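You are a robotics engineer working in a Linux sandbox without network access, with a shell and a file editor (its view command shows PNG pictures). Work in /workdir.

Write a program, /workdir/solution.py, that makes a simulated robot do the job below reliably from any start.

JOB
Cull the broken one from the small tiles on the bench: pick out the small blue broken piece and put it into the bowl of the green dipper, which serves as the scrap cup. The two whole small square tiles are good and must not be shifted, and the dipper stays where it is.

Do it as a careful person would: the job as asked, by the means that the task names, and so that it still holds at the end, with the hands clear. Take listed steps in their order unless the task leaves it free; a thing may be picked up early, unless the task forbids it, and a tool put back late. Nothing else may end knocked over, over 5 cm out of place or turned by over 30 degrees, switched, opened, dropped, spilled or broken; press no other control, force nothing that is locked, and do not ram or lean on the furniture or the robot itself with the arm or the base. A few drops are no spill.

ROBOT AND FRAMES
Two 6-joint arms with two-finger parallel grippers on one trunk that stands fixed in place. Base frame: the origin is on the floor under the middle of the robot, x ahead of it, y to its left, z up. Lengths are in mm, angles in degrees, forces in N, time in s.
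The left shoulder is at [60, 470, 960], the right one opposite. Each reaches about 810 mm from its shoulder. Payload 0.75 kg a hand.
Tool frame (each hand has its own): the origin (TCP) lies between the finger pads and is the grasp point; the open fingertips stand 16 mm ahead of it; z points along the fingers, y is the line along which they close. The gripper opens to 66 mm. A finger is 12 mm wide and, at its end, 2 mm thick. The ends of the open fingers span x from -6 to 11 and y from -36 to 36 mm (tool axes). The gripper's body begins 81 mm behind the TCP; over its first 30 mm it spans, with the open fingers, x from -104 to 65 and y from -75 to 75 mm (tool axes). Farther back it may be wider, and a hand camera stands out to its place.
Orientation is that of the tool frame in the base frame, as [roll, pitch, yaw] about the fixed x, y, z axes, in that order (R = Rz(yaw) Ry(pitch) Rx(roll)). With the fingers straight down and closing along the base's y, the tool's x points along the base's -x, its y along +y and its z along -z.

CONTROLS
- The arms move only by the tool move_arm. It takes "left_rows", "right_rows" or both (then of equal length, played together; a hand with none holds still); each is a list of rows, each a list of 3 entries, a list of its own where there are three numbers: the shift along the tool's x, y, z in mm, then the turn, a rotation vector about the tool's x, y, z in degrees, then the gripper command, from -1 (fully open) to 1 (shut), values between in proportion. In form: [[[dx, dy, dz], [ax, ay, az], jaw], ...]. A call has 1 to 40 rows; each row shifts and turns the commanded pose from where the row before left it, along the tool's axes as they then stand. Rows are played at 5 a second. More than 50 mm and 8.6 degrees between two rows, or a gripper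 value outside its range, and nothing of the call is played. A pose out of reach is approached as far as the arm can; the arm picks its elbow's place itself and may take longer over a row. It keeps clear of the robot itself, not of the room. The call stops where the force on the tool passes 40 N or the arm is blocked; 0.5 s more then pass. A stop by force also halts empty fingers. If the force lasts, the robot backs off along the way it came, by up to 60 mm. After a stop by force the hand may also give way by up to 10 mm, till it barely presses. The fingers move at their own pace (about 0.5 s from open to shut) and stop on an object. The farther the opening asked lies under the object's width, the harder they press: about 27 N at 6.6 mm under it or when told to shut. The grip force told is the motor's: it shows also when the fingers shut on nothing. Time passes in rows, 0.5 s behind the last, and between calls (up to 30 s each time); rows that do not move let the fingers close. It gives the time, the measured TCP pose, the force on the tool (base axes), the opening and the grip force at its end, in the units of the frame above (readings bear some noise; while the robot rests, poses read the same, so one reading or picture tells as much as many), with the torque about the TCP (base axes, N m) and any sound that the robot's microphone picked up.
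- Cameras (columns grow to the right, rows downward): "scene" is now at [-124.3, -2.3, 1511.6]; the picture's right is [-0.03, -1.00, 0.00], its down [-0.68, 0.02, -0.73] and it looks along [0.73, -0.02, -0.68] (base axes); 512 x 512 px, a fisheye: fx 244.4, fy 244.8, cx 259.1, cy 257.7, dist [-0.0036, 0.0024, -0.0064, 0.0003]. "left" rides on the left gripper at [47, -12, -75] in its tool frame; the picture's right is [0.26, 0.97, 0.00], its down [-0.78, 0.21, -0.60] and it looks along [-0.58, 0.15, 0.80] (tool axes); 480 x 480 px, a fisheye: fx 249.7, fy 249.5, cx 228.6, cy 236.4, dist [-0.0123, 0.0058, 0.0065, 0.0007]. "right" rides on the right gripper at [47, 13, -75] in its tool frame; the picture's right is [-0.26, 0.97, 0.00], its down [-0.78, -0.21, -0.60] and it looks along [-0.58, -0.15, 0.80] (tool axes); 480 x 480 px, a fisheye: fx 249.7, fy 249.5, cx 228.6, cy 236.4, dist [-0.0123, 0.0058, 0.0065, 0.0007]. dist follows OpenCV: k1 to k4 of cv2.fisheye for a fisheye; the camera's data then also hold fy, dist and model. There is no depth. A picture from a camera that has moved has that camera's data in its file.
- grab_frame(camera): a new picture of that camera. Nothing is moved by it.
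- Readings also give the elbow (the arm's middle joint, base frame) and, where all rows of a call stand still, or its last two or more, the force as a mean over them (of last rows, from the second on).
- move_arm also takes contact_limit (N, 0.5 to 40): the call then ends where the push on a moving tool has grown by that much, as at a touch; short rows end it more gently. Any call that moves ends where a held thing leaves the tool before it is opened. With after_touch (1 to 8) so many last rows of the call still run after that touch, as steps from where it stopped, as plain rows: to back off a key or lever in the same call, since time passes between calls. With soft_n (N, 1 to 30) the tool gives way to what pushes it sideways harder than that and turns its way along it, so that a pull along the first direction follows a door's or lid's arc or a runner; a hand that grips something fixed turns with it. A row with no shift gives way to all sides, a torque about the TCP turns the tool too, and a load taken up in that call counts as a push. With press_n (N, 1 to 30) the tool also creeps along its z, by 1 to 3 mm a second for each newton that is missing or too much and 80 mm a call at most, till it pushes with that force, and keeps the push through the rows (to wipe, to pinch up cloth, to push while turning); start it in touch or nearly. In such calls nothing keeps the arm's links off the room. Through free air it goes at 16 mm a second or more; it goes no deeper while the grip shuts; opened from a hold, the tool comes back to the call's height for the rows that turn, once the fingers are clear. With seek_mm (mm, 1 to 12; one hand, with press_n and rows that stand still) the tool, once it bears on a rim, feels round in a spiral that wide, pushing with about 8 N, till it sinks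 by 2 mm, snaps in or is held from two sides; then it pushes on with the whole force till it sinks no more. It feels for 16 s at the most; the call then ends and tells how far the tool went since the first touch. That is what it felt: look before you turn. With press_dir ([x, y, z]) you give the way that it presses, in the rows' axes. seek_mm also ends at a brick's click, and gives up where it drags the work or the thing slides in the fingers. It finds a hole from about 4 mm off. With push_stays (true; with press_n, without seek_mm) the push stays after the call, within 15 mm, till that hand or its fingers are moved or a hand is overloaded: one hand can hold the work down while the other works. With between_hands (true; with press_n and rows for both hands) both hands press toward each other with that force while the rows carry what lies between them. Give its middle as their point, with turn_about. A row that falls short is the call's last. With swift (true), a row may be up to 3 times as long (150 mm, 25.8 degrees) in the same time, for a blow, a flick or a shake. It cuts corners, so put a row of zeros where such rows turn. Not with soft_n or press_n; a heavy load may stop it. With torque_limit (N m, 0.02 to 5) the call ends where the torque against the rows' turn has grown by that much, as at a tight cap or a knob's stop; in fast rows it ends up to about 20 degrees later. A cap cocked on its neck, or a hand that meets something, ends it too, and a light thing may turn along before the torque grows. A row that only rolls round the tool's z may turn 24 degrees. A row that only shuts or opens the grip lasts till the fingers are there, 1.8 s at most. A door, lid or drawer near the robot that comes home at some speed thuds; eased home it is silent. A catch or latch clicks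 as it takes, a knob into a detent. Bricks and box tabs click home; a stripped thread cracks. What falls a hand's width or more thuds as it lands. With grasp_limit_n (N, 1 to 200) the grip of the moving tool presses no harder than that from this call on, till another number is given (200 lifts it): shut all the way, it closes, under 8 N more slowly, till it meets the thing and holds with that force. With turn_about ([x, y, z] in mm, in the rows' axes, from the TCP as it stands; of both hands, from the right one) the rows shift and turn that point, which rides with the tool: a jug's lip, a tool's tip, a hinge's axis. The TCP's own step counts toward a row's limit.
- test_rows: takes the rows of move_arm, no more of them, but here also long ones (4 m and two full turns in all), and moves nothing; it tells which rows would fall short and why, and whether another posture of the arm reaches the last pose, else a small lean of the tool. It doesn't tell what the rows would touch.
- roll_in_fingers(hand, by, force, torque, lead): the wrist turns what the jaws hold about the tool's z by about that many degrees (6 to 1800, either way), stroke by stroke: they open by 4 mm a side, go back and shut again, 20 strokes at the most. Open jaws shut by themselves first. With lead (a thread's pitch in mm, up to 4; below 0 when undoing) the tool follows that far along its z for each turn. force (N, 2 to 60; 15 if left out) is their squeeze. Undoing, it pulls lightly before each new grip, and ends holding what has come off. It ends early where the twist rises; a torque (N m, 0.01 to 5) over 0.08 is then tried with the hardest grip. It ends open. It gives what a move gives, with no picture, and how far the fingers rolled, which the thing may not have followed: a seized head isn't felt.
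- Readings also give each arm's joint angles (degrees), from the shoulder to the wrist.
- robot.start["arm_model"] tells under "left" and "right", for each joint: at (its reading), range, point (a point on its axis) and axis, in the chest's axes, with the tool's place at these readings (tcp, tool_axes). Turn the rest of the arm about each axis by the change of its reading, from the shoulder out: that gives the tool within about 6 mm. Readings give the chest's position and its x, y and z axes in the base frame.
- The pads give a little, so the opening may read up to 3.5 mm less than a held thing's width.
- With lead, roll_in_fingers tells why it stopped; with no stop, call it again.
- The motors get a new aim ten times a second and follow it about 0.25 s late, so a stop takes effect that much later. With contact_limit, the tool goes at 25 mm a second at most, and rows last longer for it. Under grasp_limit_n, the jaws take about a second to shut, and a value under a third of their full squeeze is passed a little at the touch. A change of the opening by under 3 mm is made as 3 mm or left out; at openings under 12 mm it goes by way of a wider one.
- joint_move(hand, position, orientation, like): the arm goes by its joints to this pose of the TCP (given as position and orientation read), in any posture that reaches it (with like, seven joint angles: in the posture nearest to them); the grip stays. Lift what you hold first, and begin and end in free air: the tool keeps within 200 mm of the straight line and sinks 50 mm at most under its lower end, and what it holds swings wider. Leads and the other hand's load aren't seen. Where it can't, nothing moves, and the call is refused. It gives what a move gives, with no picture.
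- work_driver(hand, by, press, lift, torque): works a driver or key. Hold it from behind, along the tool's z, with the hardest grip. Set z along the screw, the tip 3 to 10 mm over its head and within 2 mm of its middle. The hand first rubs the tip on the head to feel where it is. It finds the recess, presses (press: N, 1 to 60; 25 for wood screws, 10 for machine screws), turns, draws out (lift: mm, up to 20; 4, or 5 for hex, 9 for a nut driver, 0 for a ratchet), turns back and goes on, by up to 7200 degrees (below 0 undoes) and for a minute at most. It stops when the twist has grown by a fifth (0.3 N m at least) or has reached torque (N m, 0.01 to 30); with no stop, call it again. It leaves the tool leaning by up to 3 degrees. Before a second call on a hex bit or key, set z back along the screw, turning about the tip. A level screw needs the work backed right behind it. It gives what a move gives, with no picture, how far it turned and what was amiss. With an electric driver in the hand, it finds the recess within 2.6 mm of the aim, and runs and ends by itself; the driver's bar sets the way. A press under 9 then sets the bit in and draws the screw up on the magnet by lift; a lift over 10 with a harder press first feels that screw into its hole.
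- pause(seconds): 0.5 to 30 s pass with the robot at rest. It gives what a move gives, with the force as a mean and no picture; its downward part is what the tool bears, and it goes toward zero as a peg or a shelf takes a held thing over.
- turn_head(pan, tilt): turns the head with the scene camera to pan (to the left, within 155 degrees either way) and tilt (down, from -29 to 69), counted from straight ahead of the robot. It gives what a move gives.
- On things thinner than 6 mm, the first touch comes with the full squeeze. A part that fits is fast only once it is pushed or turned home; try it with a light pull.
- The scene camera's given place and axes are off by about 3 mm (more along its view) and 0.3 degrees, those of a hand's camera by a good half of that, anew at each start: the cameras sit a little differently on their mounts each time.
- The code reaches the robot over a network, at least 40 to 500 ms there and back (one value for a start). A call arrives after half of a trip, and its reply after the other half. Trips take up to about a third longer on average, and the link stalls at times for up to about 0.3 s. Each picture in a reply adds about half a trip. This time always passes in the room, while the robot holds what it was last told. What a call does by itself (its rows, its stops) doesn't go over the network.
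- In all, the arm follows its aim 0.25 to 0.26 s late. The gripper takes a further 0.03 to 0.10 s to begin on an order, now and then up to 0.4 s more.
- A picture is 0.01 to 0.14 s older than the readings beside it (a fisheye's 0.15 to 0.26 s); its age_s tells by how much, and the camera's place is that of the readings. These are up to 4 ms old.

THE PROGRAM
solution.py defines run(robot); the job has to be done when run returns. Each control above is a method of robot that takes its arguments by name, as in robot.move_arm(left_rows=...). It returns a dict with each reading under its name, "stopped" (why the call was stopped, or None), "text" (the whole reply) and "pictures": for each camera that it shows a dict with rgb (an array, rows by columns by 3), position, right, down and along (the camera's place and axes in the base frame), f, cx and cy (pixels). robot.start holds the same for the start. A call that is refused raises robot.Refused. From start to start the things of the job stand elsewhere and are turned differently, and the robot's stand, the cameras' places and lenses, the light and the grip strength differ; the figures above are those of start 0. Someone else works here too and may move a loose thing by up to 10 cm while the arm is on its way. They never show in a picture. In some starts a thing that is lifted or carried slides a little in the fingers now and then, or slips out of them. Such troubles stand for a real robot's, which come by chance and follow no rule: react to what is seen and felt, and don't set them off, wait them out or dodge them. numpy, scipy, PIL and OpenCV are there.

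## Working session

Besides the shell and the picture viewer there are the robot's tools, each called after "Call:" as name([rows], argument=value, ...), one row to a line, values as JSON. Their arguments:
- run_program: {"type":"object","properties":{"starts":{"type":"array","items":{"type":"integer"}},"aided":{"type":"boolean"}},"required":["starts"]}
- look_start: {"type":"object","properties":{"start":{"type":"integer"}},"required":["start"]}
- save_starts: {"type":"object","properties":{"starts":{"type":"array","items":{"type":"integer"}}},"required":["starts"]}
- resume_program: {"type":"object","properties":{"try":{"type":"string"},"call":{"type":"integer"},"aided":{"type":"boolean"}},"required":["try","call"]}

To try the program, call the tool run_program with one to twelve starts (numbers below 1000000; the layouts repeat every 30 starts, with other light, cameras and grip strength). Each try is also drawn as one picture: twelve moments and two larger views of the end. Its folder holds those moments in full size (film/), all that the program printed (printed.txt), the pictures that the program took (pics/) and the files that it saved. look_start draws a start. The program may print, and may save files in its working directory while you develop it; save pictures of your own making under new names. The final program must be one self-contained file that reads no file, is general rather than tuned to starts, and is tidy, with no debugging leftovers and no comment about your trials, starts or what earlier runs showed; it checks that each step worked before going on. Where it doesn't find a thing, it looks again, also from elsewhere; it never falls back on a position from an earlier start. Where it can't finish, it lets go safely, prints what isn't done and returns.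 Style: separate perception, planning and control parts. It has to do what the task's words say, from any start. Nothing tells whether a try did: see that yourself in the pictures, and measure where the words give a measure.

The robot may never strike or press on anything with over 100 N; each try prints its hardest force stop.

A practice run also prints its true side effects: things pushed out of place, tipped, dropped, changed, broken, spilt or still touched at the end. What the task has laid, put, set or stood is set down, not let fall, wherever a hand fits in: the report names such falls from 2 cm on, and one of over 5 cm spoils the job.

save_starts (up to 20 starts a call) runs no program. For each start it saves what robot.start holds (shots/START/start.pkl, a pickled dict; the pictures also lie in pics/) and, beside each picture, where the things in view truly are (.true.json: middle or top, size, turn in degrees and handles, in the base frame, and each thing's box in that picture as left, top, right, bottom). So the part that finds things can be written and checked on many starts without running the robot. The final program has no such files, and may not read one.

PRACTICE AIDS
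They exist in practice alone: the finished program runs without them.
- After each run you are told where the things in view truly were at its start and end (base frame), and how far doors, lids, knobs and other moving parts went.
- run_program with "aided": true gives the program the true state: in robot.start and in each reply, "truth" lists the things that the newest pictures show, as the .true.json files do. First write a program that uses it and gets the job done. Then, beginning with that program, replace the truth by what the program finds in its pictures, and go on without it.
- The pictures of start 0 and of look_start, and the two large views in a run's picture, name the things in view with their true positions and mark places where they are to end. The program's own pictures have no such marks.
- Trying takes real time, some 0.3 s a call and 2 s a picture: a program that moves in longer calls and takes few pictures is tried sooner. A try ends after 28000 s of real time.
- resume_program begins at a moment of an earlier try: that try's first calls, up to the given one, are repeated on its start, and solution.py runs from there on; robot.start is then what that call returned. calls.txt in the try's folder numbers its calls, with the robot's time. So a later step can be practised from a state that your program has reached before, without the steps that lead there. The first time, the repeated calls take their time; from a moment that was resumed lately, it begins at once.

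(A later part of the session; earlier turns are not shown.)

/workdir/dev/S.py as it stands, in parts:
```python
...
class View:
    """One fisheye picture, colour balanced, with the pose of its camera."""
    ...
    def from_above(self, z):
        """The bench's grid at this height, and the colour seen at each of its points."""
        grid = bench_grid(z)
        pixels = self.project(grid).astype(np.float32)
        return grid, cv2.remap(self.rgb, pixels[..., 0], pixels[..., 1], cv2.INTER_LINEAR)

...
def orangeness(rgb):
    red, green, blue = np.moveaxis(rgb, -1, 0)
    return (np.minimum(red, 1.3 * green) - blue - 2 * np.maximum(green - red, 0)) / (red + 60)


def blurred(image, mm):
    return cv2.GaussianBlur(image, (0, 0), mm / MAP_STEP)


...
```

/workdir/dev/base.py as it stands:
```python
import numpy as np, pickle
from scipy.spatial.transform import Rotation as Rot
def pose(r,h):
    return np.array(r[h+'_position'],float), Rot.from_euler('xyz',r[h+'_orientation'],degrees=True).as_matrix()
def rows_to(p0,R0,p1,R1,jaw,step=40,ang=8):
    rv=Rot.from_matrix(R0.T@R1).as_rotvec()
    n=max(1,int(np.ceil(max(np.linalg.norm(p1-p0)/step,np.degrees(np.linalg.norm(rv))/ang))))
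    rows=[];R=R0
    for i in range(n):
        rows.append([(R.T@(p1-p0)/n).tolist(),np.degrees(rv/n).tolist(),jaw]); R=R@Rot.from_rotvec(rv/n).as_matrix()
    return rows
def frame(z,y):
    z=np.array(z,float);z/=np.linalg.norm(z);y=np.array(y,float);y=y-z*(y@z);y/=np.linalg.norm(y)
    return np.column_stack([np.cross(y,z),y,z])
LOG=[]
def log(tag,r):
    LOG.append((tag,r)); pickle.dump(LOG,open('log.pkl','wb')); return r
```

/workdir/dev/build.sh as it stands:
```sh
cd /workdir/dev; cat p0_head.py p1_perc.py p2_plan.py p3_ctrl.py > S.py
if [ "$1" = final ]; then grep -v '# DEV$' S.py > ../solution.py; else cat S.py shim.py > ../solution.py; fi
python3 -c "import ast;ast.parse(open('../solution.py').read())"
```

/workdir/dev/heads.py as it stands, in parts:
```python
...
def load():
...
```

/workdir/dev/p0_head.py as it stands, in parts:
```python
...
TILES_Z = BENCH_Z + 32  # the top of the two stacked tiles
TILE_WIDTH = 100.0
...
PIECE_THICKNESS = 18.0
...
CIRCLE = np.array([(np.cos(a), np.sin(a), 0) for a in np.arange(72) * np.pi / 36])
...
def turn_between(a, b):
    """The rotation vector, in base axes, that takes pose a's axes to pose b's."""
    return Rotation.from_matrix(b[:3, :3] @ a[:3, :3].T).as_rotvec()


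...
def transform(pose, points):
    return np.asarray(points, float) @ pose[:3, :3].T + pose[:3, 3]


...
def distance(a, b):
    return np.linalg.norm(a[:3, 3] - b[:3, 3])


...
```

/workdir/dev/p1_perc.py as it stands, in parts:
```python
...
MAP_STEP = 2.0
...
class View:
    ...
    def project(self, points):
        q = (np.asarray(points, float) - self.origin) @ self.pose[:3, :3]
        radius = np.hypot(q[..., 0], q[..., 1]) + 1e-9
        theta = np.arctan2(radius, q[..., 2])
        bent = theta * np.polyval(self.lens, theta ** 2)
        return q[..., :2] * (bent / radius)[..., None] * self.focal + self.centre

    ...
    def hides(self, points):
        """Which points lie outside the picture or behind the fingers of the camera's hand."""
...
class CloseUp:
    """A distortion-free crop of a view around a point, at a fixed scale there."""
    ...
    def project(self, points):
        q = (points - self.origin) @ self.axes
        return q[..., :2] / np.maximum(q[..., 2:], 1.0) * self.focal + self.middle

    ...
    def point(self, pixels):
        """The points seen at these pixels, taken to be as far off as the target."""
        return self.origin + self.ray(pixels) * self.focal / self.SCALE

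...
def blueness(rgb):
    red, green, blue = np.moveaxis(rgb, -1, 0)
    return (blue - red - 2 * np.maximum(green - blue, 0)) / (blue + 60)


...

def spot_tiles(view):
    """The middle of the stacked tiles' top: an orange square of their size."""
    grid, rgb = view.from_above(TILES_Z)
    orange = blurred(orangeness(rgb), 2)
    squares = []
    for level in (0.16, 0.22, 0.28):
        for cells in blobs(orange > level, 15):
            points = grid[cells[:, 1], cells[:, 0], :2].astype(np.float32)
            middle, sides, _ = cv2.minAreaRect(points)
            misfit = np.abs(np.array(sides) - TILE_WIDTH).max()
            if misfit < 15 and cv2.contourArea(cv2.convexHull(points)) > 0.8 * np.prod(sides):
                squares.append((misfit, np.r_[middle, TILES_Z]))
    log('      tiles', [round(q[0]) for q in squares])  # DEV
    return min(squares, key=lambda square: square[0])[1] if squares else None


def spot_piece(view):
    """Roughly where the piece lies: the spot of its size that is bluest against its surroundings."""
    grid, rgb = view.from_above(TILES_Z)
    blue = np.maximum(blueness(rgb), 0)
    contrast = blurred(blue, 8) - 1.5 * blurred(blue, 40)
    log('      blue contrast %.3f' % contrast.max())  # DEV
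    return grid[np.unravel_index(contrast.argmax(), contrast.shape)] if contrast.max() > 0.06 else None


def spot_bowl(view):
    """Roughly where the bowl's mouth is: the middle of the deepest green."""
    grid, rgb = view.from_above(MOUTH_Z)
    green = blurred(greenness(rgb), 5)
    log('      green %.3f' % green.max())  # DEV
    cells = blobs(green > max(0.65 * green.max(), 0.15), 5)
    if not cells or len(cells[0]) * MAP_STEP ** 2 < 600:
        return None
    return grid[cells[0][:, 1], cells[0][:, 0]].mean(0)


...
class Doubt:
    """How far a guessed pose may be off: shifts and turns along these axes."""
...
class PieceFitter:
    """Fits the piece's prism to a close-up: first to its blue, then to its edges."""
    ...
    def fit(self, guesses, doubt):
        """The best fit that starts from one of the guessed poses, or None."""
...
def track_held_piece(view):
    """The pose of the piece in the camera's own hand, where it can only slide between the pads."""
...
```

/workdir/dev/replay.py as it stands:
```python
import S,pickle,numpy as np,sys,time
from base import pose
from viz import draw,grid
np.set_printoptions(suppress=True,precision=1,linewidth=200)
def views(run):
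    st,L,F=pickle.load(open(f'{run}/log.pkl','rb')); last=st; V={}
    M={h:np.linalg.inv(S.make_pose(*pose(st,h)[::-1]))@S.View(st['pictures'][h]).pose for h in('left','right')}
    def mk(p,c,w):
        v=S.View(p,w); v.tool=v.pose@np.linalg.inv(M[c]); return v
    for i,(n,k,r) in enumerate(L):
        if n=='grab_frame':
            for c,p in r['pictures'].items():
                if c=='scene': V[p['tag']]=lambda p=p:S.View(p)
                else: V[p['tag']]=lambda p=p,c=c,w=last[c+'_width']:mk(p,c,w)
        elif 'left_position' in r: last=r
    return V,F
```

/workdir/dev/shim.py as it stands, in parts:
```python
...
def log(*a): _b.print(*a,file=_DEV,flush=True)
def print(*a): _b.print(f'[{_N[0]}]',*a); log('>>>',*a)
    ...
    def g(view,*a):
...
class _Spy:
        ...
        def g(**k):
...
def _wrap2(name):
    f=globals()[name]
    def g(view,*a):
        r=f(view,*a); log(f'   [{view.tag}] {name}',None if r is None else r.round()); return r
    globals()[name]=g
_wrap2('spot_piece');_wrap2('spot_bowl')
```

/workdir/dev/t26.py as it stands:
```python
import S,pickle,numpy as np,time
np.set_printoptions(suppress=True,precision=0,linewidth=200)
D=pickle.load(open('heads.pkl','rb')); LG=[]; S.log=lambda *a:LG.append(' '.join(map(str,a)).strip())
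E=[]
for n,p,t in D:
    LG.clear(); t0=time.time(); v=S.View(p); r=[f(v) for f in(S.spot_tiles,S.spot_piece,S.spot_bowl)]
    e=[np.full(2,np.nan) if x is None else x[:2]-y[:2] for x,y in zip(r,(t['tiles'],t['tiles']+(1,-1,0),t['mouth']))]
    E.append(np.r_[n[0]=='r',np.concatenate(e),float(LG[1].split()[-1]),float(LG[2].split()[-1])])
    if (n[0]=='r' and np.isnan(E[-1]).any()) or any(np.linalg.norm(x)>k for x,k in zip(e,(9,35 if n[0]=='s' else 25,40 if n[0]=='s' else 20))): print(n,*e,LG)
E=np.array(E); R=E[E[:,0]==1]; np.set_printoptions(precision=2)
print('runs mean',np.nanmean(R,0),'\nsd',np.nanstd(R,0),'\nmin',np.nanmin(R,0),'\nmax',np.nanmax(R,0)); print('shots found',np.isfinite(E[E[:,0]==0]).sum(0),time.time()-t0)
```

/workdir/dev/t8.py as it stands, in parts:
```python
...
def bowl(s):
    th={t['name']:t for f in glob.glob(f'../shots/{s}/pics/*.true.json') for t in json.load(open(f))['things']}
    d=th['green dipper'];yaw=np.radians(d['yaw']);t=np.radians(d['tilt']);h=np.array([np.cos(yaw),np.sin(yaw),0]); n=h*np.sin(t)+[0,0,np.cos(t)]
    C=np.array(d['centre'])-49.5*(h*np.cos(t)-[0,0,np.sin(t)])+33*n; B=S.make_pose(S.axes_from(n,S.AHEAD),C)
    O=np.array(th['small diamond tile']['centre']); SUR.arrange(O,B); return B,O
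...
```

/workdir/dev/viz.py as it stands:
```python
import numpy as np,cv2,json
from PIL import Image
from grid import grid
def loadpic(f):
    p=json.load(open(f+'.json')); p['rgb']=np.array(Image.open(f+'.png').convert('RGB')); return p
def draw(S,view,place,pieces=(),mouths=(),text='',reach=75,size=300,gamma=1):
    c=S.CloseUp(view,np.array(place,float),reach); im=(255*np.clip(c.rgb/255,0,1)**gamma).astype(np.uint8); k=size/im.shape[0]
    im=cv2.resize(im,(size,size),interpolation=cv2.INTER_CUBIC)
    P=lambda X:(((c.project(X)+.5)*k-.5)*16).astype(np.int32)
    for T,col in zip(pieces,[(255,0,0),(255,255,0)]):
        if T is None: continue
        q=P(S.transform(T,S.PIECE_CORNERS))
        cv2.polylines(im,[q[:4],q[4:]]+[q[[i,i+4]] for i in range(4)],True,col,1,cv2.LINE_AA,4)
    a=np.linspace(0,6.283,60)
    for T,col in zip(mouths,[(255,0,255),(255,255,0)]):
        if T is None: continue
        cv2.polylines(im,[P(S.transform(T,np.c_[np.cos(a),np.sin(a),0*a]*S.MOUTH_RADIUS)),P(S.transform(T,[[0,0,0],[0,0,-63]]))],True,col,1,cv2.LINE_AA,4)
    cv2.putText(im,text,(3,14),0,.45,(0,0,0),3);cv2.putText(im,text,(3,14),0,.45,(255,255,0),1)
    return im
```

View /workdir/start0/pics/000_scene.png

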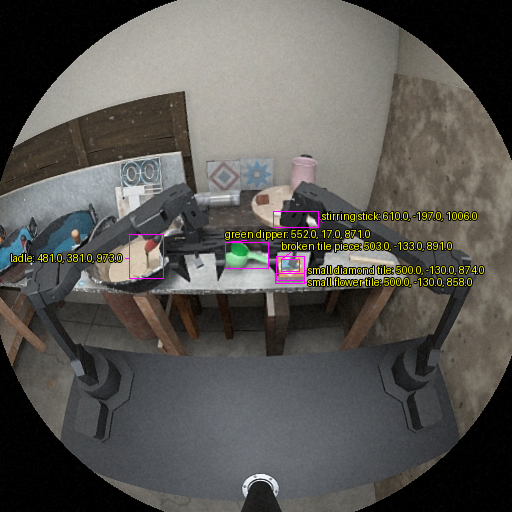

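```bash
cd /workdir/dev; sh build.sh; cat > t27.py <<'E'
import S,pickle,numpy as np,cv2,json,glob
S.log=lambda *a:None
np.set_printoptions(suppress=True,precision=2,linewidth=200)
print([ (t['yaw'] if 'yaw' in t else t.get('turn')) for s in range(0,30,2) for t in json.load(open(glob.glob(f'../shots/{s}/pics/*scene*.true.json')[0]))['things'] if t['name']=='small diamond tile'])
D=pickle.load(open('heads.pkl','rb'))
k=np.arange(-36,37)*S.MAP_STEP; z=k[:,None]+1j*k[None]; 
for r0,w in ((45,10),(50,10),(55,8)):
    ring=np.exp(-((abs(z)-r0)/w)**2); ring/=ring.sum(); K=ring*np.exp(4j*np.angle(z)); E=[]
    for n,p,t in D:
        v=S.View(p); g,rgb=v.from_above(882); o=np.maximum(S.orangeness(rgb),0).astype(np.float32)
        a=np.hypot(cv2.filter2D(o,-1,K.real),cv2.filter2D(o,-1,K.imag))
        d=np.linalg.norm(g[...,:2]-t['tiles'][:2],axis=2)
        i=np.unravel_index(np.where(d<30,a,0).argmax(),a.shape)
        E.append((n[0]=='r',a[i],a[d>30].max(),a[d>90].max(),*(g[i][:2]-t['tiles'][:2])))
    E=np.array(E); R=E[E[:,0]==1]; print(r0,'runs mean',R.mean(0),'min',R.min(0),'max',R.max(0),'ratio',(R[:,1]/R[:,2]).min(), 'shots false max',E[E[:,0]==0,3].max())
E
python3 t27.py
```

```text
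[-90.0, -90.0, -90.0, -90.0, -90.0, -90.0, -90.0, -90.0, -90.0, -90.0, -90.0, -90.0, -90.0, -90.0, -90.0]
45 runs mean [1.   0.06 0.05 0.03 2.41 1.52] min [ 1.    0.03  0.04  0.02 -8.   -4.  ] max [ 1.    0.07  0.06  0.06 18.    8.  ] ratio 0.9117693043423447 shots false max 0.05409754812717438
50 runs mean [1.   0.06 0.05 0.03 2.24 2.21] min [ 1.    0.04  0.04  0.02 -8.   -4.  ] max [ 1.    0.07  0.06  0.06 18.   10.  ] ratio 1.0166381425849245 shots false max 0.059042420238256454
55 runs mean [1.   0.07 0.05 0.04 2.14 3.  ] min [ 1.    0.04  0.04  0.03 -8.   -2.  ] max [ 1.    0.08  0.06  0.06 18.   10.  ] ratio 1.0938581111199577 shots false max 0.06237161532044411
```

```bash
cd /workdir/dev; cat > t27.py <<'E'
import S,pickle,numpy as np,cv2,json,glob
from scipy.ndimage import shift
S.log=lambda *a:None
np.set_printoptions(suppress=True,precision=3,linewidth=200)
D=pickle.load(open('heads.pkl','rb'))
M=[(n,t,*S.View(p).from_above(882)) for n,p,t in D]
for r0,bl,ko in ((50,4,0),(50,4,1),(50,6,1),(55,4,1),(46,4,1)):
    E=[]
    for n,t,g,rgb in M:
        o=S.blurred(S.orangeness(rgb),bl); best=np.full(o.shape,-1.)
        def at(r,a): return np.roll(o,(int(round(r*np.cos(a)/2)),int(round(r*np.sin(a)/2))),(0,1))
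        for yaw in np.radians(np.arange(0,90,15)):
            A=yaw+np.arange(4)*np.pi/2
            sc=np.min([at(r0,a) for a in A],0)-np.maximum(o,0)-ko*np.maximum(np.median([at(70,a+np.pi/4) for a in A]+[at(90,a) for a in A],0),0)
            best=np.maximum(best,sc)
        a=S.blurred(best.astype(np.float32),3)
        d=np.linalg.norm(g[...,:2]-t['tiles'][:2],axis=2)
        i=np.unravel_index(np.where(d<30,a,-1).argmax(),a.shape)
        E.append((n[0]=='r',a[i],a[d>30].max(),a[d>90].max(),*(g[i][:2]-t['tiles'][:2])))
    E=np.array(E); R=E[E[:,0]==1]; print(r0,bl,ko,'runs mean',R.mean(0),'min',R.min(0),'max',R.max(0),'diff',(R[:,1]-R[:,2]).min(), 'shots false max',E[E[:,0]==0,2:4].max(0), np.sort(E[E[:,0]==0,1])[::7])
E
python3 t27.py
```

```text
50 4 0 runs mean [1.    0.326 0.1   0.079 2.931 1.034] min [ 1.     0.155  0.04   0.04  -8.    -4.   ] max [ 1.     0.367  0.262  0.129 20.    10.   ] diff 0.01320938766002655 shots false max [0.24 0.13] [0.005 0.156 0.216 0.304 0.316 0.336 0.344 0.349 0.353 0.36 ]
50 4 1 runs mean [1.    0.324 0.081 0.04  3.    1.103] min [ 1.     0.146  0.018  0.009 -8.    -4.   ] max [ 1.     0.366  0.26   0.079 20.    10.   ] diff 0.027132973074913025 shots false max [0.226 0.099] [0.005 0.15  0.215 0.301 0.315 0.331 0.343 0.347 0.351 0.355]
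50 6 1 runs mean [1.    0.295 0.076 0.035 3.241 0.862] min [ 1.     0.133  0.014  0.008 -8.    -4.   ] max [ 1.     0.335  0.239  0.079 20.     8.   ] diff 0.02439286559820175 shots false max [0.201 0.098] [0.001 0.114 0.185 0.263 0.285 0.3   0.308 0.314 0.319 0.328]
55 4 1 runs mean [1.    0.318 0.077 0.042 2.414 3.414] min [ 1.     0.146  0.018  0.017 -8.    -2.   ] max [ 1.     0.361  0.236  0.092 18.    10.   ] diff 0.028638839721679688 shots false max [0.208 0.102] [0.002 0.127 0.215 0.288 0.312 0.33  0.339 0.341 0.346 0.351]
46 4 1 runs mean [1.    0.279 0.077 0.035 4.621 1.207] min [ 1.     0.115  0.013  0.006 -8.    -4.   ] max [ 1.     0.33   0.204  0.077 22.     8.   ] diff -0.0069765448570251465 shots false max [0.13  0.107] [0.001 0.121 0.179 0.244 0.272 0.279 0.29  0.301 0.309 0.315]
```

```bash
cd /workdir/dev; python3 - <<'E'
import re
s=open('p1_perc.py').read()
a=s.index('def spot_tiles'); b=s.index('def spot_bowl')
s=s[:a]+'''def spot_tiles(view):
    """The middle of the stacked tiles: four orange corners, with no orange between or around them."""
    grid, rgb = view.from_above(TILES_Z)
    orange = np.maximum(blurred(orangeness(rgb), 4), 0)

    def around(radius, directions):
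        return [np.roll(orange, np.round(radius * d / MAP_STEP).astype(int), (0, 1)) for d in directions[:, :2]]

    scores = []
    for first in range(0, 18, 3):
        corners, sides = CIRCLE[first::18], CIRCLE[(first + 9) % 18::18]
        outside = np.median(around(0.7 * TILE_WIDTH, sides) + around(0.9 * TILE_WIDTH, corners), 0)
        scores.append(np.min(around(0.5 * TILE_WIDTH, corners), 0) - orange - outside)
    return peak(grid, blurred(np.max(scores, 0), 3), 0.08)


def spot_piece(view):
    """Roughly where the piece lies: the spot of its size that is bluest against its surroundings."""
    grid, rgb = view.from_above(TILES_Z + PIECE_THICKNESS / 2)
    blue = np.maximum(blueness(rgb), 0)
    return peak(grid, blurred(blue, 8) - 1.5 * blurred(blue, 40), 0.06)


'''+s[b:]
s=s.replace('''def spot_tiles(view):''','''def peak(grid, score, least):
    """The point of the grid with the highest score, if that is high enough."""
    log('      peak %.3f' % score.max())  # DEV
    return grid[np.unravel_index(score.argmax(), score.shape)] if score.max() > least else None


def spot_tiles(view):''')
open('p1_perc.py','w').write(s)
s=open('shim.py').read()
s=s.replace("_wrap2('spot_piece');","_wrap2('spot_tiles');_wrap2('spot_piece');")
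open('shim.py','w').write(s)
E
sh build.sh; python3 t26.py
```

```text
r008_35_4s [4. 0.] [7. 3.] [ 31. -10.] ['peak 0.145', 'peak 0.147', 'green 0.386']
r008_35_6s [ 4. -2.] [7. 5.] [ 32. -10.] ['peak 0.150', 'peak 0.147', 'green 0.389']
r008_44_4s [-4. 10.] [-1. 15.] [-5. 12.] ['peak 0.365', 'peak 0.213', 'green 0.481']
r008_44_6s [-4. 10.] [-1. 15.] [-5. 12.] ['peak 0.364', 'peak 0.211', 'green 0.483']
r009_35_4s [ 8. -2.] [5. 3.] [35. -7.] ['peak 0.163', 'peak 0.144', 'green 0.387']
r009_35_6s [ 8. -2.] [5. 5.] [35. -7.] ['peak 0.166', 'peak 0.143', 'green 0.386']
r010_60_8s [8. 6.] [ 9. 11.] [11.  8.] ['peak 0.341', 'peak 0.204', 'green 0.504']
r010_61_4s [10.  4.] [13. 11.] [12.  8.] ['peak 0.325', 'peak 0.211', 'green 0.503']
r010_61_6s [10.  4.] [13. 11.] [12.  8.] ['peak 0.327', 'peak 0.212', 'green 0.501']
r010_63_4s [20. -4.] [21.  1.] [16.  0.] ['peak 0.325', 'peak 0.198', 'green 0.491']
r010_63_6s [20. -4.] [21.  1.] [16.  0.] ['peak 0.326', 'peak 0.198', 'green 0.491']
r010_65_4s [2. 0.] [1. 5.] [28. -4.] ['peak 0.326', 'peak 0.197', 'green 0.451']
r010_65_6s [0. 2.] [1. 5.] [28. -4.] ['peak 0.319', 'peak 0.198', 'green 0.452']
r010_67_4s [-8.  6.] [-5. 11.] [-3.  3.] ['peak 0.366', 'peak 0.219', 'green 0.495']
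r010_67_6s [-8.  6.] [-5. 11.] [-3.  3.] ['peak 0.364', 'peak 0.218', 'green 0.495']
r010_68_4s [16. -4.] [19.  3.] [19.  5.] ['peak 0.362', 'peak 0.206', 'green 0.494']
r010_68_6s [16. -4.] [19.  3.] [19.  5.] ['peak 0.361', 'peak 0.207', 'green 0.493']
s2 [18. -6.] [21.  1.] [ 18. -20.] ['peak 0.335', 'peak 0.202', 'green 0.466']
s4 [-10.   6.] [-7. 13.] [-20.   7.] ['peak 0.349', 'peak 0.208', 'green 0.443']
s19 [14. -2.] [17.  5.] [14.  8.] ['peak 0.349', 'peak 0.197', 'green 0.484']
s26 [-10.   0.] [-7.  9.] [-14.  -1.] ['peak 0.304', 'peak 0.207', 'green 0.485']
s27 [10.  6.] [13. 11.] [12.  9.] ['peak 0.340', 'peak 0.203', 'green 0.483']
s28 [14. -8.] [ 15. -17.] [18. 18.] ['peak 0.340', 'peak 0.137', 'green 0.487']
s105 [12.  8.] [13. 11.] [12.  8.] ['peak 0.124', 'peak 0.204', 'green 0.503']
s107 [10. -2.] [13.  5.] [ 6. -3.] ['peak 0.315', 'peak 0.211', 'green 0.481']
s110 [ 2. 10.] [-1. -1.] [-3. -5.] ['peak 0.186', 'peak 0.180', 'green 0.476']
s111 [10. -2.] [13.  5.] [7. 0.] ['peak 0.351', 'peak 0.206', 'green 0.492']
s113 [8. 6.] [ 7. -1.] [-1. 26.] ['peak 0.316', 'peak 0.171', 'green 0.442']
s122 [10.  8.] [3. 3.] [-10.  21.] ['peak 0.178', 'peak 0.197', 'green 0.436']
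s124 [10. -4.] [11.  3.] [4. 7.] ['peak 0.368', 'peak 0.209', 'green 0.485']
s133 [12.  0.] [15.  5.] [13. -2.] ['peak 0.271', 'peak 0.187', 'green 0.520']
runs mean [1.   3.   1.1  4.93 6.9  6.38 2.24 0.2  0.48] 
sd [ 0.    6.15  3.2   6.    3.09 10.5   4.61  0.02  0.03] 
min [ 1.   -8.   -4.   -5.    1.   -8.35 -9.59  0.14  0.39] 
max [ 1.   20.   10.   21.   15.   34.79 12.45  0.22  0.51]
shots found [70 65 65 69 69 70 70 70 70] 0.0884549617767334
```

```bash
cd /workdir/dev; cat > t28.py <<'E'
from replay import *
import cv2,glob,os
S.log=lambda *a:None
def area(view,bowl,th,sh):
    crop=S.CloseUp(view,bowl[:3,3],60); mouth=np.zeros(crop.rgb.shape[:2],np.uint8)
    cv2.fillConvexPoly(mouth,crop.project(S.transform(bowl,S.RIM*sh)).astype(np.int32),1)
    px=np.argwhere((S.blueness(crop.rgb)>th)&(mouth>0))[:,::-1]
    if len(px)==0: return 0
    return int((~view.hides(crop.point(px))).sum()/4)
ims=[]
for run in sorted(glob.glob('../runs/009*')+glob.glob('../runs/010*')+glob.glob('../runs/008*')):
    V,F=views(run); B=[f for f in F if f[0]=='find_bowl' and f[4] is not None]
    if not B: continue
    ok='lies in' in open(run+'/printed.txt').read()
    out=[]
    for f in B[:2]+([B[-1]] if ok else []):
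        v=V[f[1]](); out.append([area(v,f[4],th,.9) for th in(.06,.12,.18)])
    print(run[8:],*out)
    if ok: ims.append(draw(S,v,f[4][:3,3],mouths=[f[4]],text=run[8:],reach=60,size=220))
grid(ims,7,'../v.png')
E
python3 t28.py
```

```text
009_start30 [0, 0, 0] [0, 0, 0] [702, 632, 577]
009_start31 [0, 0, 0] [0, 0, 0] [771, 707, 578]
009_start35 [0, 0, 0] [0, 0, 0] [522, 421, 334]
009_start53 [0, 0, 0] [0, 0, 0] [770, 699, 596]
009_start56 [0, 0, 0] [0, 0, 0] [637, 513, 384]
009_start57 [0, 0, 0] [0, 0, 0]
010_start60 [0, 0, 0] [0, 0, 0] [0, 0, 0]
010_start61 [0, 0, 0] [0, 0, 0]
010_start62 [0, 0, 0] [0, 0, 0] [679, 558, 456]
010_start63 [0, 0, 0] [0, 0, 0] [607, 542, 464]
010_start64 [0, 0, 0] [0, 0, 0] [928, 802, 638]
010_start65 [0, 0, 0] [0, 0, 0] [718, 582, 443]
010_start66 [0, 0, 0] [0, 0, 0] [794, 715, 593]
010_start67 [0, 0, 0] [0, 0, 0] [538, 415, 321]
010_start68 [0, 0, 0] [0, 0, 0] [930, 812, 629]
010_start69 [0, 0, 0] [0, 0, 0] [663, 628, 542]
010_start70 [0, 0, 0] [0, 0, 0] [910, 750, 558]
010_start87 [0, 0, 0] [0, 0, 0]
```

View /workdir/v.png

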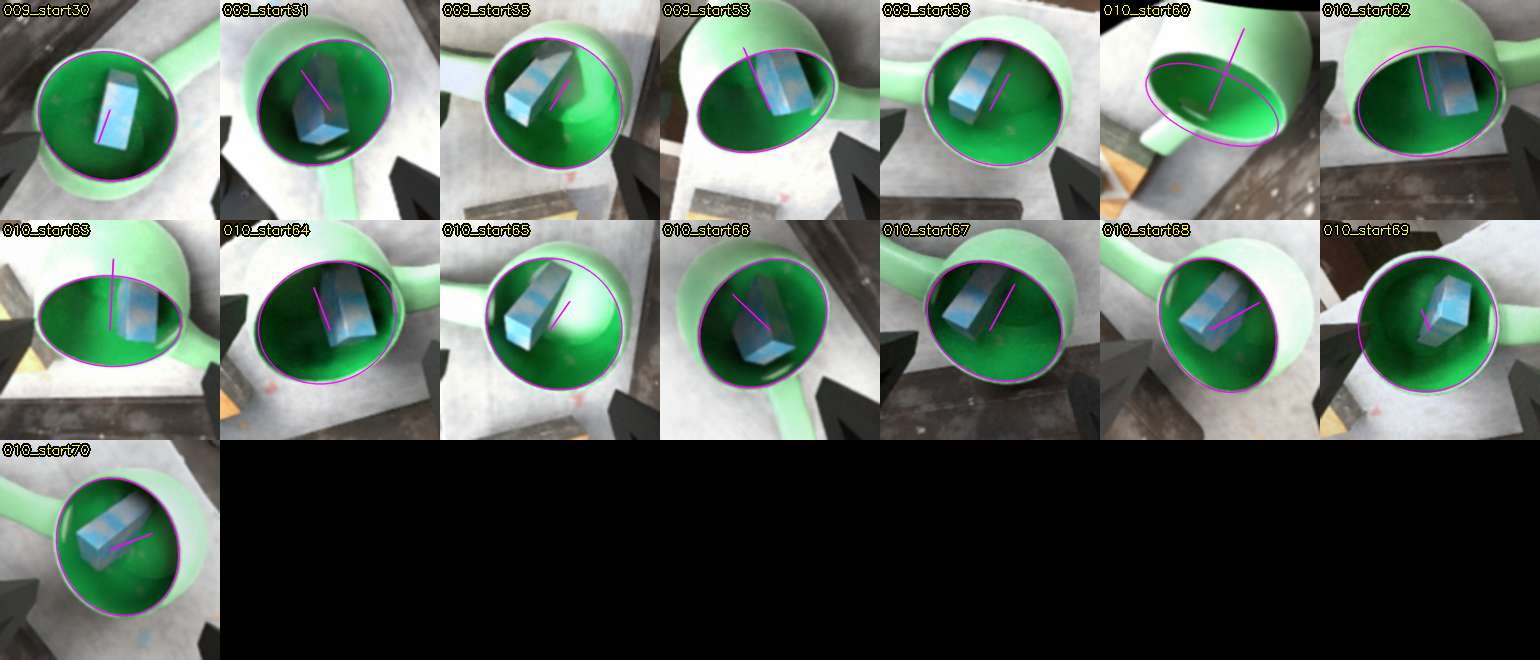

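```bash
cd /workdir/dev; nproc; cat > t29.py <<'E'
from replay import *
import glob
from multiprocessing import Pool
S.log=lambda *a:None
def one(run):
    V,F=views(run); out=[]
    for name,tag,g,a,T,q in F:
        if name=='find_bowl': continue
        v=V[tag]()
        if name=='track_held_piece':
            v.held=g; guess=v.tool@g; f=S.PieceFitter(v,guess[:3,3]); r=f.fit([guess],S.Doubt((4,1.5,4),(1,5,1),v.tool[:3,:3]))
        else: guess=g; r=getattr(S,name)(v,g,*a)
        if r is None: out.append((run[8:],tag,name,q,-1,0,0,0,0)); continue
        d=(S.distance(r.pose,T),np.degrees(np.linalg.norm(S.turn_between(r.pose,T)))) if T is not None else (-1,-1)
        e=(S.distance(r.pose,guess),np.degrees(np.linalg.norm(S.turn_between(r.pose,guess)))) if guess.ndim==2 else (-1,-1)
        out.append((run[8:],tag,name,q,r.quality,*d,*e))
    return out
if __name__=='__main__':
    R=sum(Pool(4).map(one,sorted(glob.glob('../runs/009*')+glob.glob('../runs/010*'))),[])
    pickle.dump(R,open('refit.pkl','wb'))
    for n in sorted({r[2] for r in R}):
        A=np.array([r[3:] for r in R if r[2]==n]); print(n,len(A),'old q',np.percentile(A[:,0],[0,10,50])*100,'new q',np.percentile(A[:,1],[0,10,50])*100,'d',np.percentile(A[:,2],[50,90,100]),'a',np.percentile(A[:,3],[50,90,100]))
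    for r in R:
        if r[4]<.75 or r[5]>3 or r[6]>5: print(*r[:3],'q %.2f->%.2f  vs old %.1f mm %.1f deg; vs guess %.1f %.1f'%r[3:])
E
OMP_NUM_THREADS=1 python3 t29.py
```

```text
2
find_resting_piece 18 old q [19.  68.1 86.7] new q [42.6 60.  85.2] d [ 0.2  8.  12.7] a [  0.3  17.4 144.5]
track_held_piece 107 old q [50.5 72.5 89.7] new q [26.4 64.4 89.3] d [ 0.1  0.9 33.9] a [ 0.1  1.  78.3]
track_piece 124 old q [53.5 75.5 85.6] new q [59.1 73.5 85.7] d [ 0.2  1.8 29.5] a [ 0.2  1.9 19.4]
track_resting_piece 61 old q [61.9 65.6 73.8] new q [58.3 64.5 73.8] d [ 0.1  1.4 18.5] a [0.2 1.1 7.2]
009_start30 19r track_resting_piece q 0.70->0.69  vs old 0.2 mm 0.3 deg; vs guess 5.6 3.8
009_start30 29r track_resting_piece q 0.75->0.74  vs old 0.0 mm 0.1 deg; vs guess 0.7 0.8
009_start30 38l track_piece q 0.91->0.65  vs old 29.5 mm 2.7 deg; vs guess 15.9 3.0
009_start31 23r track_resting_piece q 0.64->0.72  vs old 0.1 mm 0.2 deg; vs guess 1.4 0.9
009_start31 72l track_held_piece q 0.59->0.62  vs old 0.3 mm 0.1 deg; vs guess 1.5 1.8
009_start35 15r find_resting_piece q 0.82->0.65  vs old 6.2 mm 6.0 deg; vs guess -1.0 -1.0
009_start35 19r track_resting_piece q 0.67->0.82  vs old 18.5 mm 5.9 deg; vs guess 6.6 6.7
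009_start35 24r track_resting_piece q 0.68->0.58  vs old 1.0 mm 1.1 deg; vs guess 1.1 0.8
009_start35 29r track_resting_piece q 0.70->0.65  vs old 0.4 mm 0.7 deg; vs guess 2.0 2.4
009_start35 32r track_resting_piece q 0.69->0.64  vs old 0.3 mm 0.4 deg; vs guess 1.6 2.3
009_start35 56l track_piece q 0.78->0.74  vs old 0.2 mm 0.3 deg; vs guess 1.7 0.6
009_start53 19r track_resting_piece q 0.75->0.74  vs old 0.1 mm 0.1 deg; vs guess 6.0 3.7
009_start53 24r track_resting_piece q 0.75->0.75  vs old 0.1 mm 0.2 deg; vs guess 1.4 0.9
009_start53 31r track_resting_piece q 0.71->0.69  vs old 0.0 mm 0.1 deg; vs guess 0.6 0.7
009_start53 68l track_held_piece q 0.67->0.66  vs old 0.8 mm 0.8 deg; vs guess 6.2 1.0
009_start53 72l track_held_piece q 0.62->0.62  vs old 0.1 mm 0.1 deg; vs guess 0.4 0.3
009_start56 19r track_resting_piece q 0.72->0.73  vs old 0.3 mm 0.5 deg; vs guess 2.4 2.4
009_start56 24r track_resting_piece q 0.74->0.72  vs old 0.1 mm 0.2 deg; vs guess 1.7 0.3
009_start56 31r track_resting_piece q 0.75->0.73  vs old 0.2 mm 0.3 deg; vs guess 0.3 0.3
009_start57 33l track_piece q 0.53->0.59  vs old 24.4 mm 19.4 deg; vs guess 7.8 18.2
009_start57 160l track_piece q 0.55->0.60  vs old 3.5 mm 0.8 deg; vs guess 17.3 8.2
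009_start57 166l track_piece q 0.81->0.62  vs old 3.3 mm 9.3 deg; vs guess 7.1 1.4
009_start57 201l track_piece q 0.74->0.81  vs old 3.7 mm 4.0 deg; vs guess 11.7 1.4
009_start57 241l track_piece q 0.74->0.76  vs old 3.4 mm 8.6 deg; vs guess 2.2 1.9
009_start57 246l track_piece q 0.66->0.68  vs old 1.4 mm 3.3 deg; vs guess 12.0 5.4
009_start57 282l track_piece q 0.73->0.73  vs old 1.2 mm 0.1 deg; vs guess 18.5 8.3
009_start57 288l track_piece q 0.72->0.74  vs old 0.9 mm 0.3 deg; vs guess 10.1 0.5
009_start57 293l track_piece q 0.80->0.73  vs old 0.7 mm 0.7 deg; vs guess 4.8 0.9
009_start57 318l track_piece q 0.63->0.63  vs old 2.8 mm 0.6 deg; vs guess 18.5 7.6
009_start57 324l track_piece q 0.74->0.71  vs old 2.1 mm 0.7 deg; vs guess 9.9 0.4
009_start57 354l track_piece q 0.71->0.70  vs old 6.3 mm 7.3 deg; vs guess 23.1 8.7
009_start57 370l track_piece q 0.79->0.86  vs old 5.9 mm 2.3 deg; vs guess 8.7 2.6
009_start57 401l track_piece q 0.77->0.72  vs old 0.8 mm 0.2 deg; vs guess 4.2 0.5
010_start61 15l find_resting_piece q 0.46->0.48  vs old 0.3 mm 0.5 deg; vs guess -1.0 -1.0
010_start61 115l find_resting_piece q 0.19->0.43  vs old 12.7 mm 144.5 deg; vs guess -1.0 -1.0
010_start62 31r track_resting_piece q 0.71->0.71  vs old 0.0 mm 0.1 deg; vs guess 11.0 8.8
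010_start62 36r track_resting_piece q 0.74->0.74  vs old 0.3 mm 0.4 deg; vs guess 3.3 1.2
010_start62 41r track_resting_piece q 0.73->0.73  vs old 0.1 mm 0.1 deg; vs guess 1.2 0.8
010_start62 44r track_resting_piece q 0.71->0.71  vs old 0.0 mm 0.1 deg; vs guess 1.3 0.2
010_start62 49r track_held_piece q 0.73->0.73  vs old 0.0 mm 0.0 deg; vs guess 1.8 1.9
010_start63 25r track_resting_piece q 0.73->0.73  vs old 0.2 mm 0.1 deg; vs guess 3.3 0.3
010_start63 29r track_resting_piece q 0.69->0.71  vs old 0.0 mm 0.1 deg; vs guess 3.2 0.4
010_start63 35r track_held_piece q 0.68->0.26  vs old 9.0 mm 78.3 deg; vs guess 25.7 5.3
010_start63 45r track_held_piece q 0.77->0.61  vs old 13.4 mm 72.7 deg; vs guess 2.5 1.2
010_start63 48r track_held_piece q 0.59->0.27  vs old 5.7 mm 43.9 deg; vs guess 27.1 6.1
010_start63 58r track_held_piece q 0.90->0.42  vs old 33.9 mm 29.1 deg; vs guess 4.1 2.3
010_start63 62r track_held_piece q 0.50->0.41  vs old 3.0 mm 3.3 deg; vs guess 15.6 2.6
010_start63 75l track_piece q 0.76->0.73  vs old 0.1 mm 0.2 deg; vs guess 3.6 1.5
010_start64 22r track_resting_piece q 0.62->0.64  vs old 0.0 mm 0.0 deg; vs guess 9.3 3.9
010_start64 27r track_resting_piece q 0.64->0.66  vs old 0.3 mm 0.5 deg; vs guess 2.0 1.0
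010_start64 32r track_resting_piece q 0.64->0.64  vs old 0.1 mm 0.1 deg; vs guess 1.6 0.9
010_start65 21r track_resting_piece q 0.67->0.88  vs old 15.5 mm 6.4 deg; vs guess 6.8 4.7
010_start65 24r track_resting_piece q 0.63->0.68  vs old 0.1 mm 0.0 deg; vs guess 2.5 1.2
010_start65 29r track_resting_piece q 0.64->0.61  vs old 0.2 mm 0.5 deg; vs guess 3.0 0.7
010_start65 34r track_resting_piece q 0.66->0.64  vs old 0.1 mm 0.1 deg; vs guess 2.3 0.5
010_start65 39r track_resting_piece q 0.69->0.66  vs old 0.1 mm 0.2 deg; vs guess 0.8 0.7
010_start65 45r track_held_piece q 0.65->0.64  vs old 0.2 mm 0.2 deg; vs guess 1.3 1.6
010_start66 20r track_resting_piece q 0.89->0.74  vs old 16.8 mm 3.2 deg; vs guess 6.4 2.7
010_start66 37r track_held_piece q 0.70->0.63  vs old 7.2 mm 3.5 deg; vs guess 14.4 4.9
010_start66 39l track_piece q 0.79->0.74  vs old 0.4 mm 0.4 deg; vs guess 12.8 6.5
010_start66 68l track_piece q 0.80->0.71  vs old 1.1 mm 5.0 deg; vs guess 1.1 4.1
010_start66 80r track_held_piece q 0.58->0.57  vs old 0.8 mm 0.5 deg; vs guess 16.1 4.5
010_start66 105l track_held_piece q 0.74->0.74  vs old 0.0 mm 0.1 deg; vs guess 0.6 0.2
010_start66 112l track_held_piece q 0.72->0.72  vs old 0.1 mm 0.1 deg; vs guess 0.2 0.6
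010_start67 19r track_resting_piece q 0.73->0.72  vs old 0.1 mm 0.2 deg; vs guess 1.7 3.6
010_start67 22r track_resting_piece q 0.75->0.74  vs old 0.2 mm 0.2 deg; vs guess 0.4 0.2
010_start67 27r track_held_piece q 0.89->0.73  vs old 1.5 mm 2.7 deg; vs guess 3.8 2.2
010_start67 70l track_held_piece q 0.66->0.65  vs old 0.2 mm 0.4 deg; vs guess 2.5 3.3
010_start68 15r find_resting_piece q 0.90->0.71  vs old 12.2 mm 43.9 deg; vs guess -1.0 -1.0
010_start68 20r track_resting_piece q 0.74->0.65  vs old 6.4 mm 7.2 deg; vs guess 12.7 10.4
010_start68 25r track_resting_piece q 0.73->0.73  vs old 0.2 mm 0.8 deg; vs guess 4.2 5.2
010_start68 28r track_resting_piece q 0.82->0.72  vs old 1.4 mm 6.0 deg; vs guess 1.6 11.2
010_start68 59l track_held_piece q 0.83->0.89  vs old 3.9 mm 2.5 deg; vs guess 2.7 1.1
010_start69 23r track_resting_piece q 0.80->0.79  vs old 5.6 mm 3.0 deg; vs guess 2.9 3.0
010_start69 28r track_resting_piece q 0.83->0.90  vs old 9.0 mm 0.2 deg; vs guess 6.6 1.4
010_start70 24r track_resting_piece q 0.75->0.74  vs old 0.1 mm 0.1 deg; vs guess 0.9 0.6
010_start70 29r track_resting_piece q 0.71->0.73  vs old 0.1 mm 0.1 deg; vs guess 0.7 0.3
010_start87 21r track_resting_piece q 0.72->0.68  vs old 0.1 mm 0.2 deg; vs guess 5.7 3.5
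010_start87 26r track_resting_piece q 0.70->0.70  vs old 0.1 mm 0.1 deg; vs guess 1.5 0.4
010_start87 31r track_resting_piece q 0.72->0.72  vs old 0.1 mm 0.3 deg; vs guess 0.7 0.9
010_start87 35r track_resting_piece q 0.73->0.73  vs old 0.0 mm 0.0 deg; vs guess 0.7 1.2
010_start87 50r track_held_piece q 0.96->0.47  vs old 4.1 mm 55.9 deg; vs guess 18.1 8.1
```

```bash
cd /workdir/dev; cat > t30.py <<'E'
from replay import *
S.log=lambda *a:None
ims=[]
for spec in sys.argv[1:]:
    run,*tags=spec.split(','); V,F=views('../runs/'+run)
    for name,tag,g,a,T,q in F:
        if tag not in tags or name=='find_bowl': continue
        v=V[tag](); t0=time.time()
        if name=='track_held_piece': v.held=g; r=S.track_held_piece(v)
        else: r=getattr(S,name)(v,g,*a)
        txt=f'{run[-2:]} {tag} {name[6:10]} {q:.2f}>{r.quality:.2f}'
        ims.append(draw(S,v,r.pose[:3,3],text=txt,reach=55,size=260,gamma=.8))
        ims.append(draw(S,v,r.pose[:3,3],pieces=[r.pose,T],text='',reach=55,size=260,gamma=.8))
        print(txt,'%.1fs'%(time.time()-t0),S.distance(r.pose,T).round(1),np.degrees(np.linalg.norm(S.turn_between(r.pose,T))).round(1))
grid(ims,6,'../v.png')
E
python3 t30.py 009_start30,38l 009_start35,19r 010_start65,21r 010_start66,20r,37r,80r 010_start68,15r 010_start63,35r,45r 010_start87,50r 010_start69,28r 010_start67,27r
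```

```text
30 38l piec 0.91>0.65 0.8s 29.5 2.7
35 19r rest 0.67>0.82 1.0s 18.5 5.9
65 21r rest 0.67>0.88 0.6s 15.5 6.4
66 20r rest 0.89>0.74 0.3s 16.8 3.2
66 37r held 0.70>0.63 1.3s 7.2 3.5
66 80r held 0.58>0.57 1.4s 0.8 0.5
68 15r esti 0.90>0.71 2.9s 12.2 43.9
63 35r held 0.68>0.60 2.4s 0.8 1.4
63 45r held 0.77>0.61 2.6s 13.4 72.7
87 50r held 0.96>0.95 2.4s 0.1 0.2
69 28r rest 0.83>0.90 0.7s 9.0 0.2
67 27r held 0.89>0.73 0.7s 1.5 2.7
```

View /workdir/v.png

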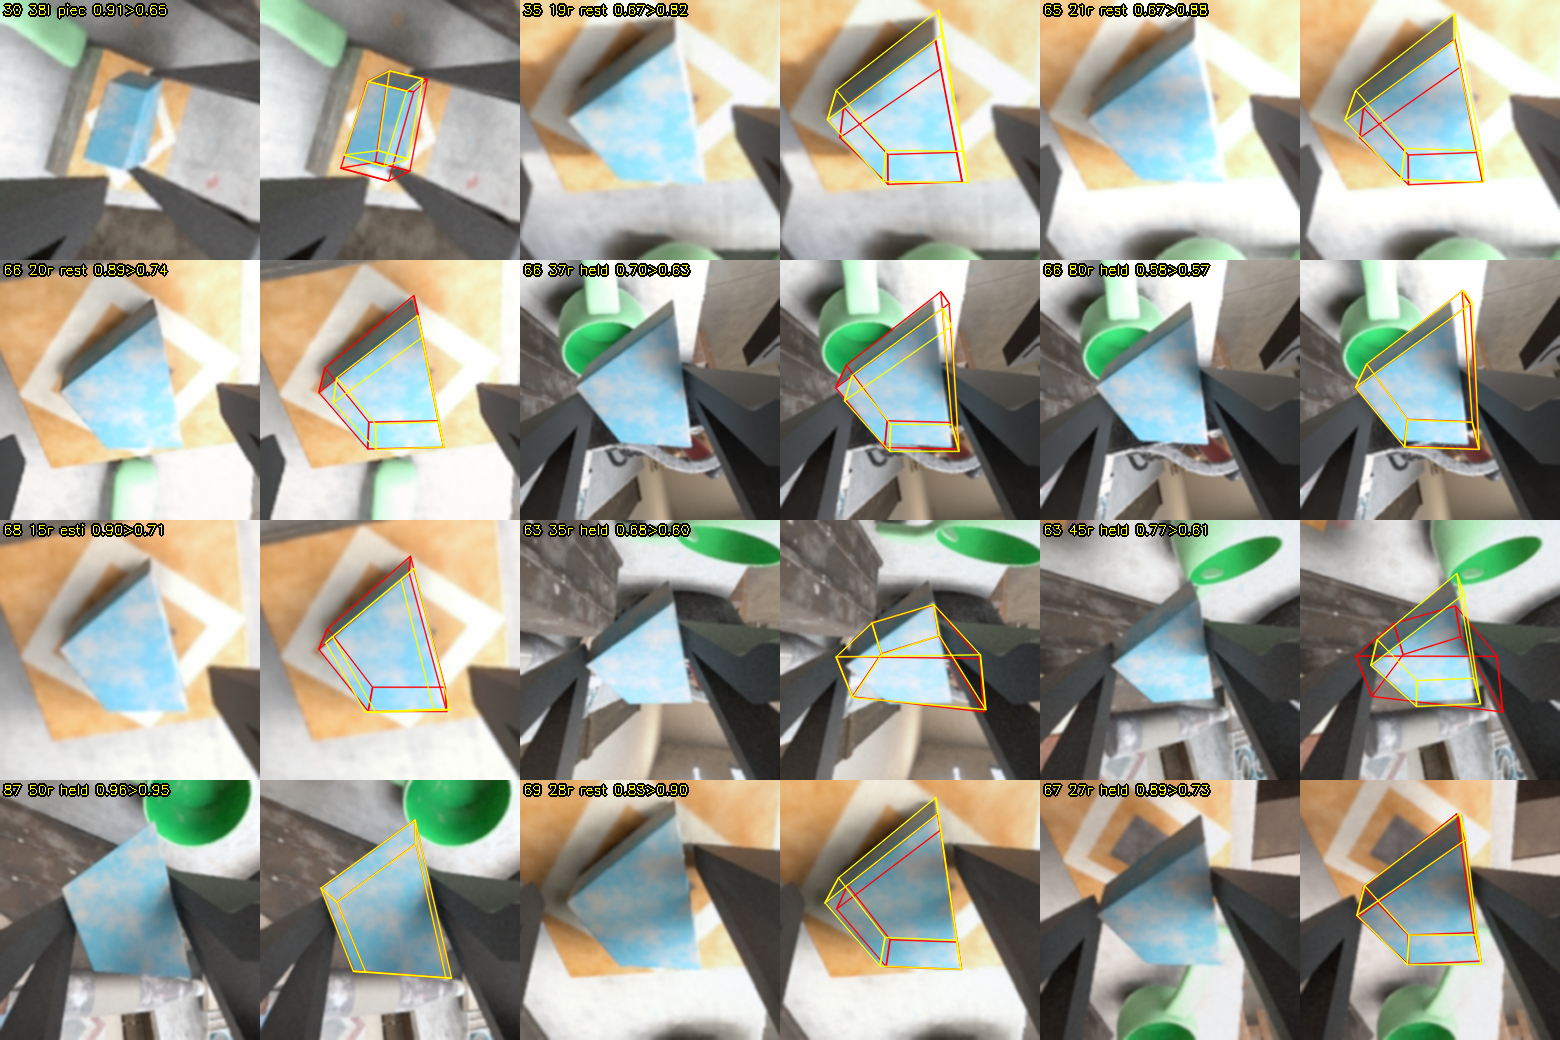

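```bash
cd /workdir/dev; grep -n "track\|find_rest\|gap" ../runs/010_start63/dev.txt | head -24; cat > t31.py <<'E'
from replay import *
S.log=lambda *a:None
ims=[]
for spec in sys.argv[1:]:
    run,*tags=spec.split(','); V,F=views('../runs/'+run)
    for name,tag,g,a,T,q in F:
        if tag not in tags or name=='find_bowl': continue
        v=V[tag]()
        if name=='track_held_piece': g=v.tool@g
        if g.ndim==1: g=T
        ims.append(draw(S,v,g[:3,3],text=f'{run[-2:]} {tag} {name[6:10]} {q:.2f}',reach=55,size=260,gamma=.8))
        ims.append(draw(S,v,g[:3,3],pieces=[T,g],text='',reach=55,size=260,gamma=.8))
grid(ims,6,'../v.png')
E
python3 t31.py 010_start63,15r,20r,25r,29r,35r,45r 010_start66,20r,25r,30r,32r,37r,80r
```

```text
14:   [15r] find_resting_piece q=0.78 (array([ 554. , -130.2,  883.7]), array([-24. ,   1.7,  -1.3])) 
19:   [20r] track_resting_piece q=0.73 (array([ 552.3, -129.3,  884.1]), array([-1.8,  0.9,  0.4])) [-0.1 -0.9  0.5]
20:      gap 45 miss [-0.8 -2.9 -0.7]
25:   [25r] track_resting_piece q=0.73 (array([ 550.1, -127.4,  882.8]), array([-2.2,  1.9, -1.3])) [-0.2  0.2  0.2]
26:      gap 22 miss [-0.3 -2.6 -2.4]
30:   [29r] track_resting_piece q=0.69 (array([ 548.2, -124.9,  883.3]), array([-1.9,  2.5,  0.5])) [0.3 0.1 0.3]
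31:      gap 0 miss [ 0.4 -2.6  1.4]
34:   [32r] track_held_piece q=0.73 (array([ 542.9, -123.4,  928.4]), array([-0.8,  2.5, -3.3])) [ 2.2  2.3 -0.5]
37:   [35r] track_held_piece q=0.68 (array([565. , -19.7, 988.1]), array([ -5.3, -19.9,  -2.1])) [-69.1   4.2 -23.5]
47:   [45r] track_held_piece q=0.77 (array([ 549. ,  -36.7, 1003. ]), array([9.1, 7.7, 0. ])) [ 56.  -47.5   2.6]
50:   [48r] track_held_piece q=0.59 (array([ 566. ,  -30. , 1002.3]), array([ -6. , -28.7,   6.8])) [-36.    5.4 -11.3]
60:   [58r] track_held_piece q=0.90 (array([546.7, -23.9, 998.4]), array([ 21.9,  21.9, -20.5])) [ 18.5 -19.4  -0.8]
64:   [62r] track_held_piece q=0.50 (array([561.2, -19. , 991.4]), array([ -9.1, -16.3,  -0. ])) [ 2.9  1.8 -0.5]
66:   [64l] track_piece q=0.91 (array([ 587.2,  -23.8, 1000.6]), array([ 16.8, -21.1,   9.1])) [ 4.4 -7.2 -5.1]
72:   [70l] track_piece q=0.82 (array([581. , -24.3, 999.7]), array([-6.2, -0.5, -0.9])) [ 1.   1.8 -0.1]
73:      gap 60 miss [ 0.6 10.1  4.9]
78:   [75l] track_piece q=0.76 (array([ 579.7,  -21.6, 1001.6]), array([-1.3,  2.7,  1.9])) [0.4 1.4 0.5]
79:      gap 60 miss [ 0.9 -0.9  1.7]
82:   [78l] track_piece q=0.83 (array([ 581.5,  -24.7, 1000.3]), array([ 1.8, -3.1, -1.3])) [-0.6 -1.1  0. ]
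83:      gap 30 miss [ 0.5  1.5 -3. ]
88:   [83l] track_piece q=0.88 (array([583.4, -28. , 999.4]), array([ 1.9, -3.3, -0.9])) [-0.3 -0.1  0.6]
89:      gap 0 miss [ 5.   4.  -0.2]
92:   [86l] track_piece q=0.92 (array([581.7, -26.3, 999.9]), array([-1.7,  1.7,  0.5])) [ 0.5  1.6 -1. ]
93:      gap 0 miss [-0.3  0.3  0.4]
```

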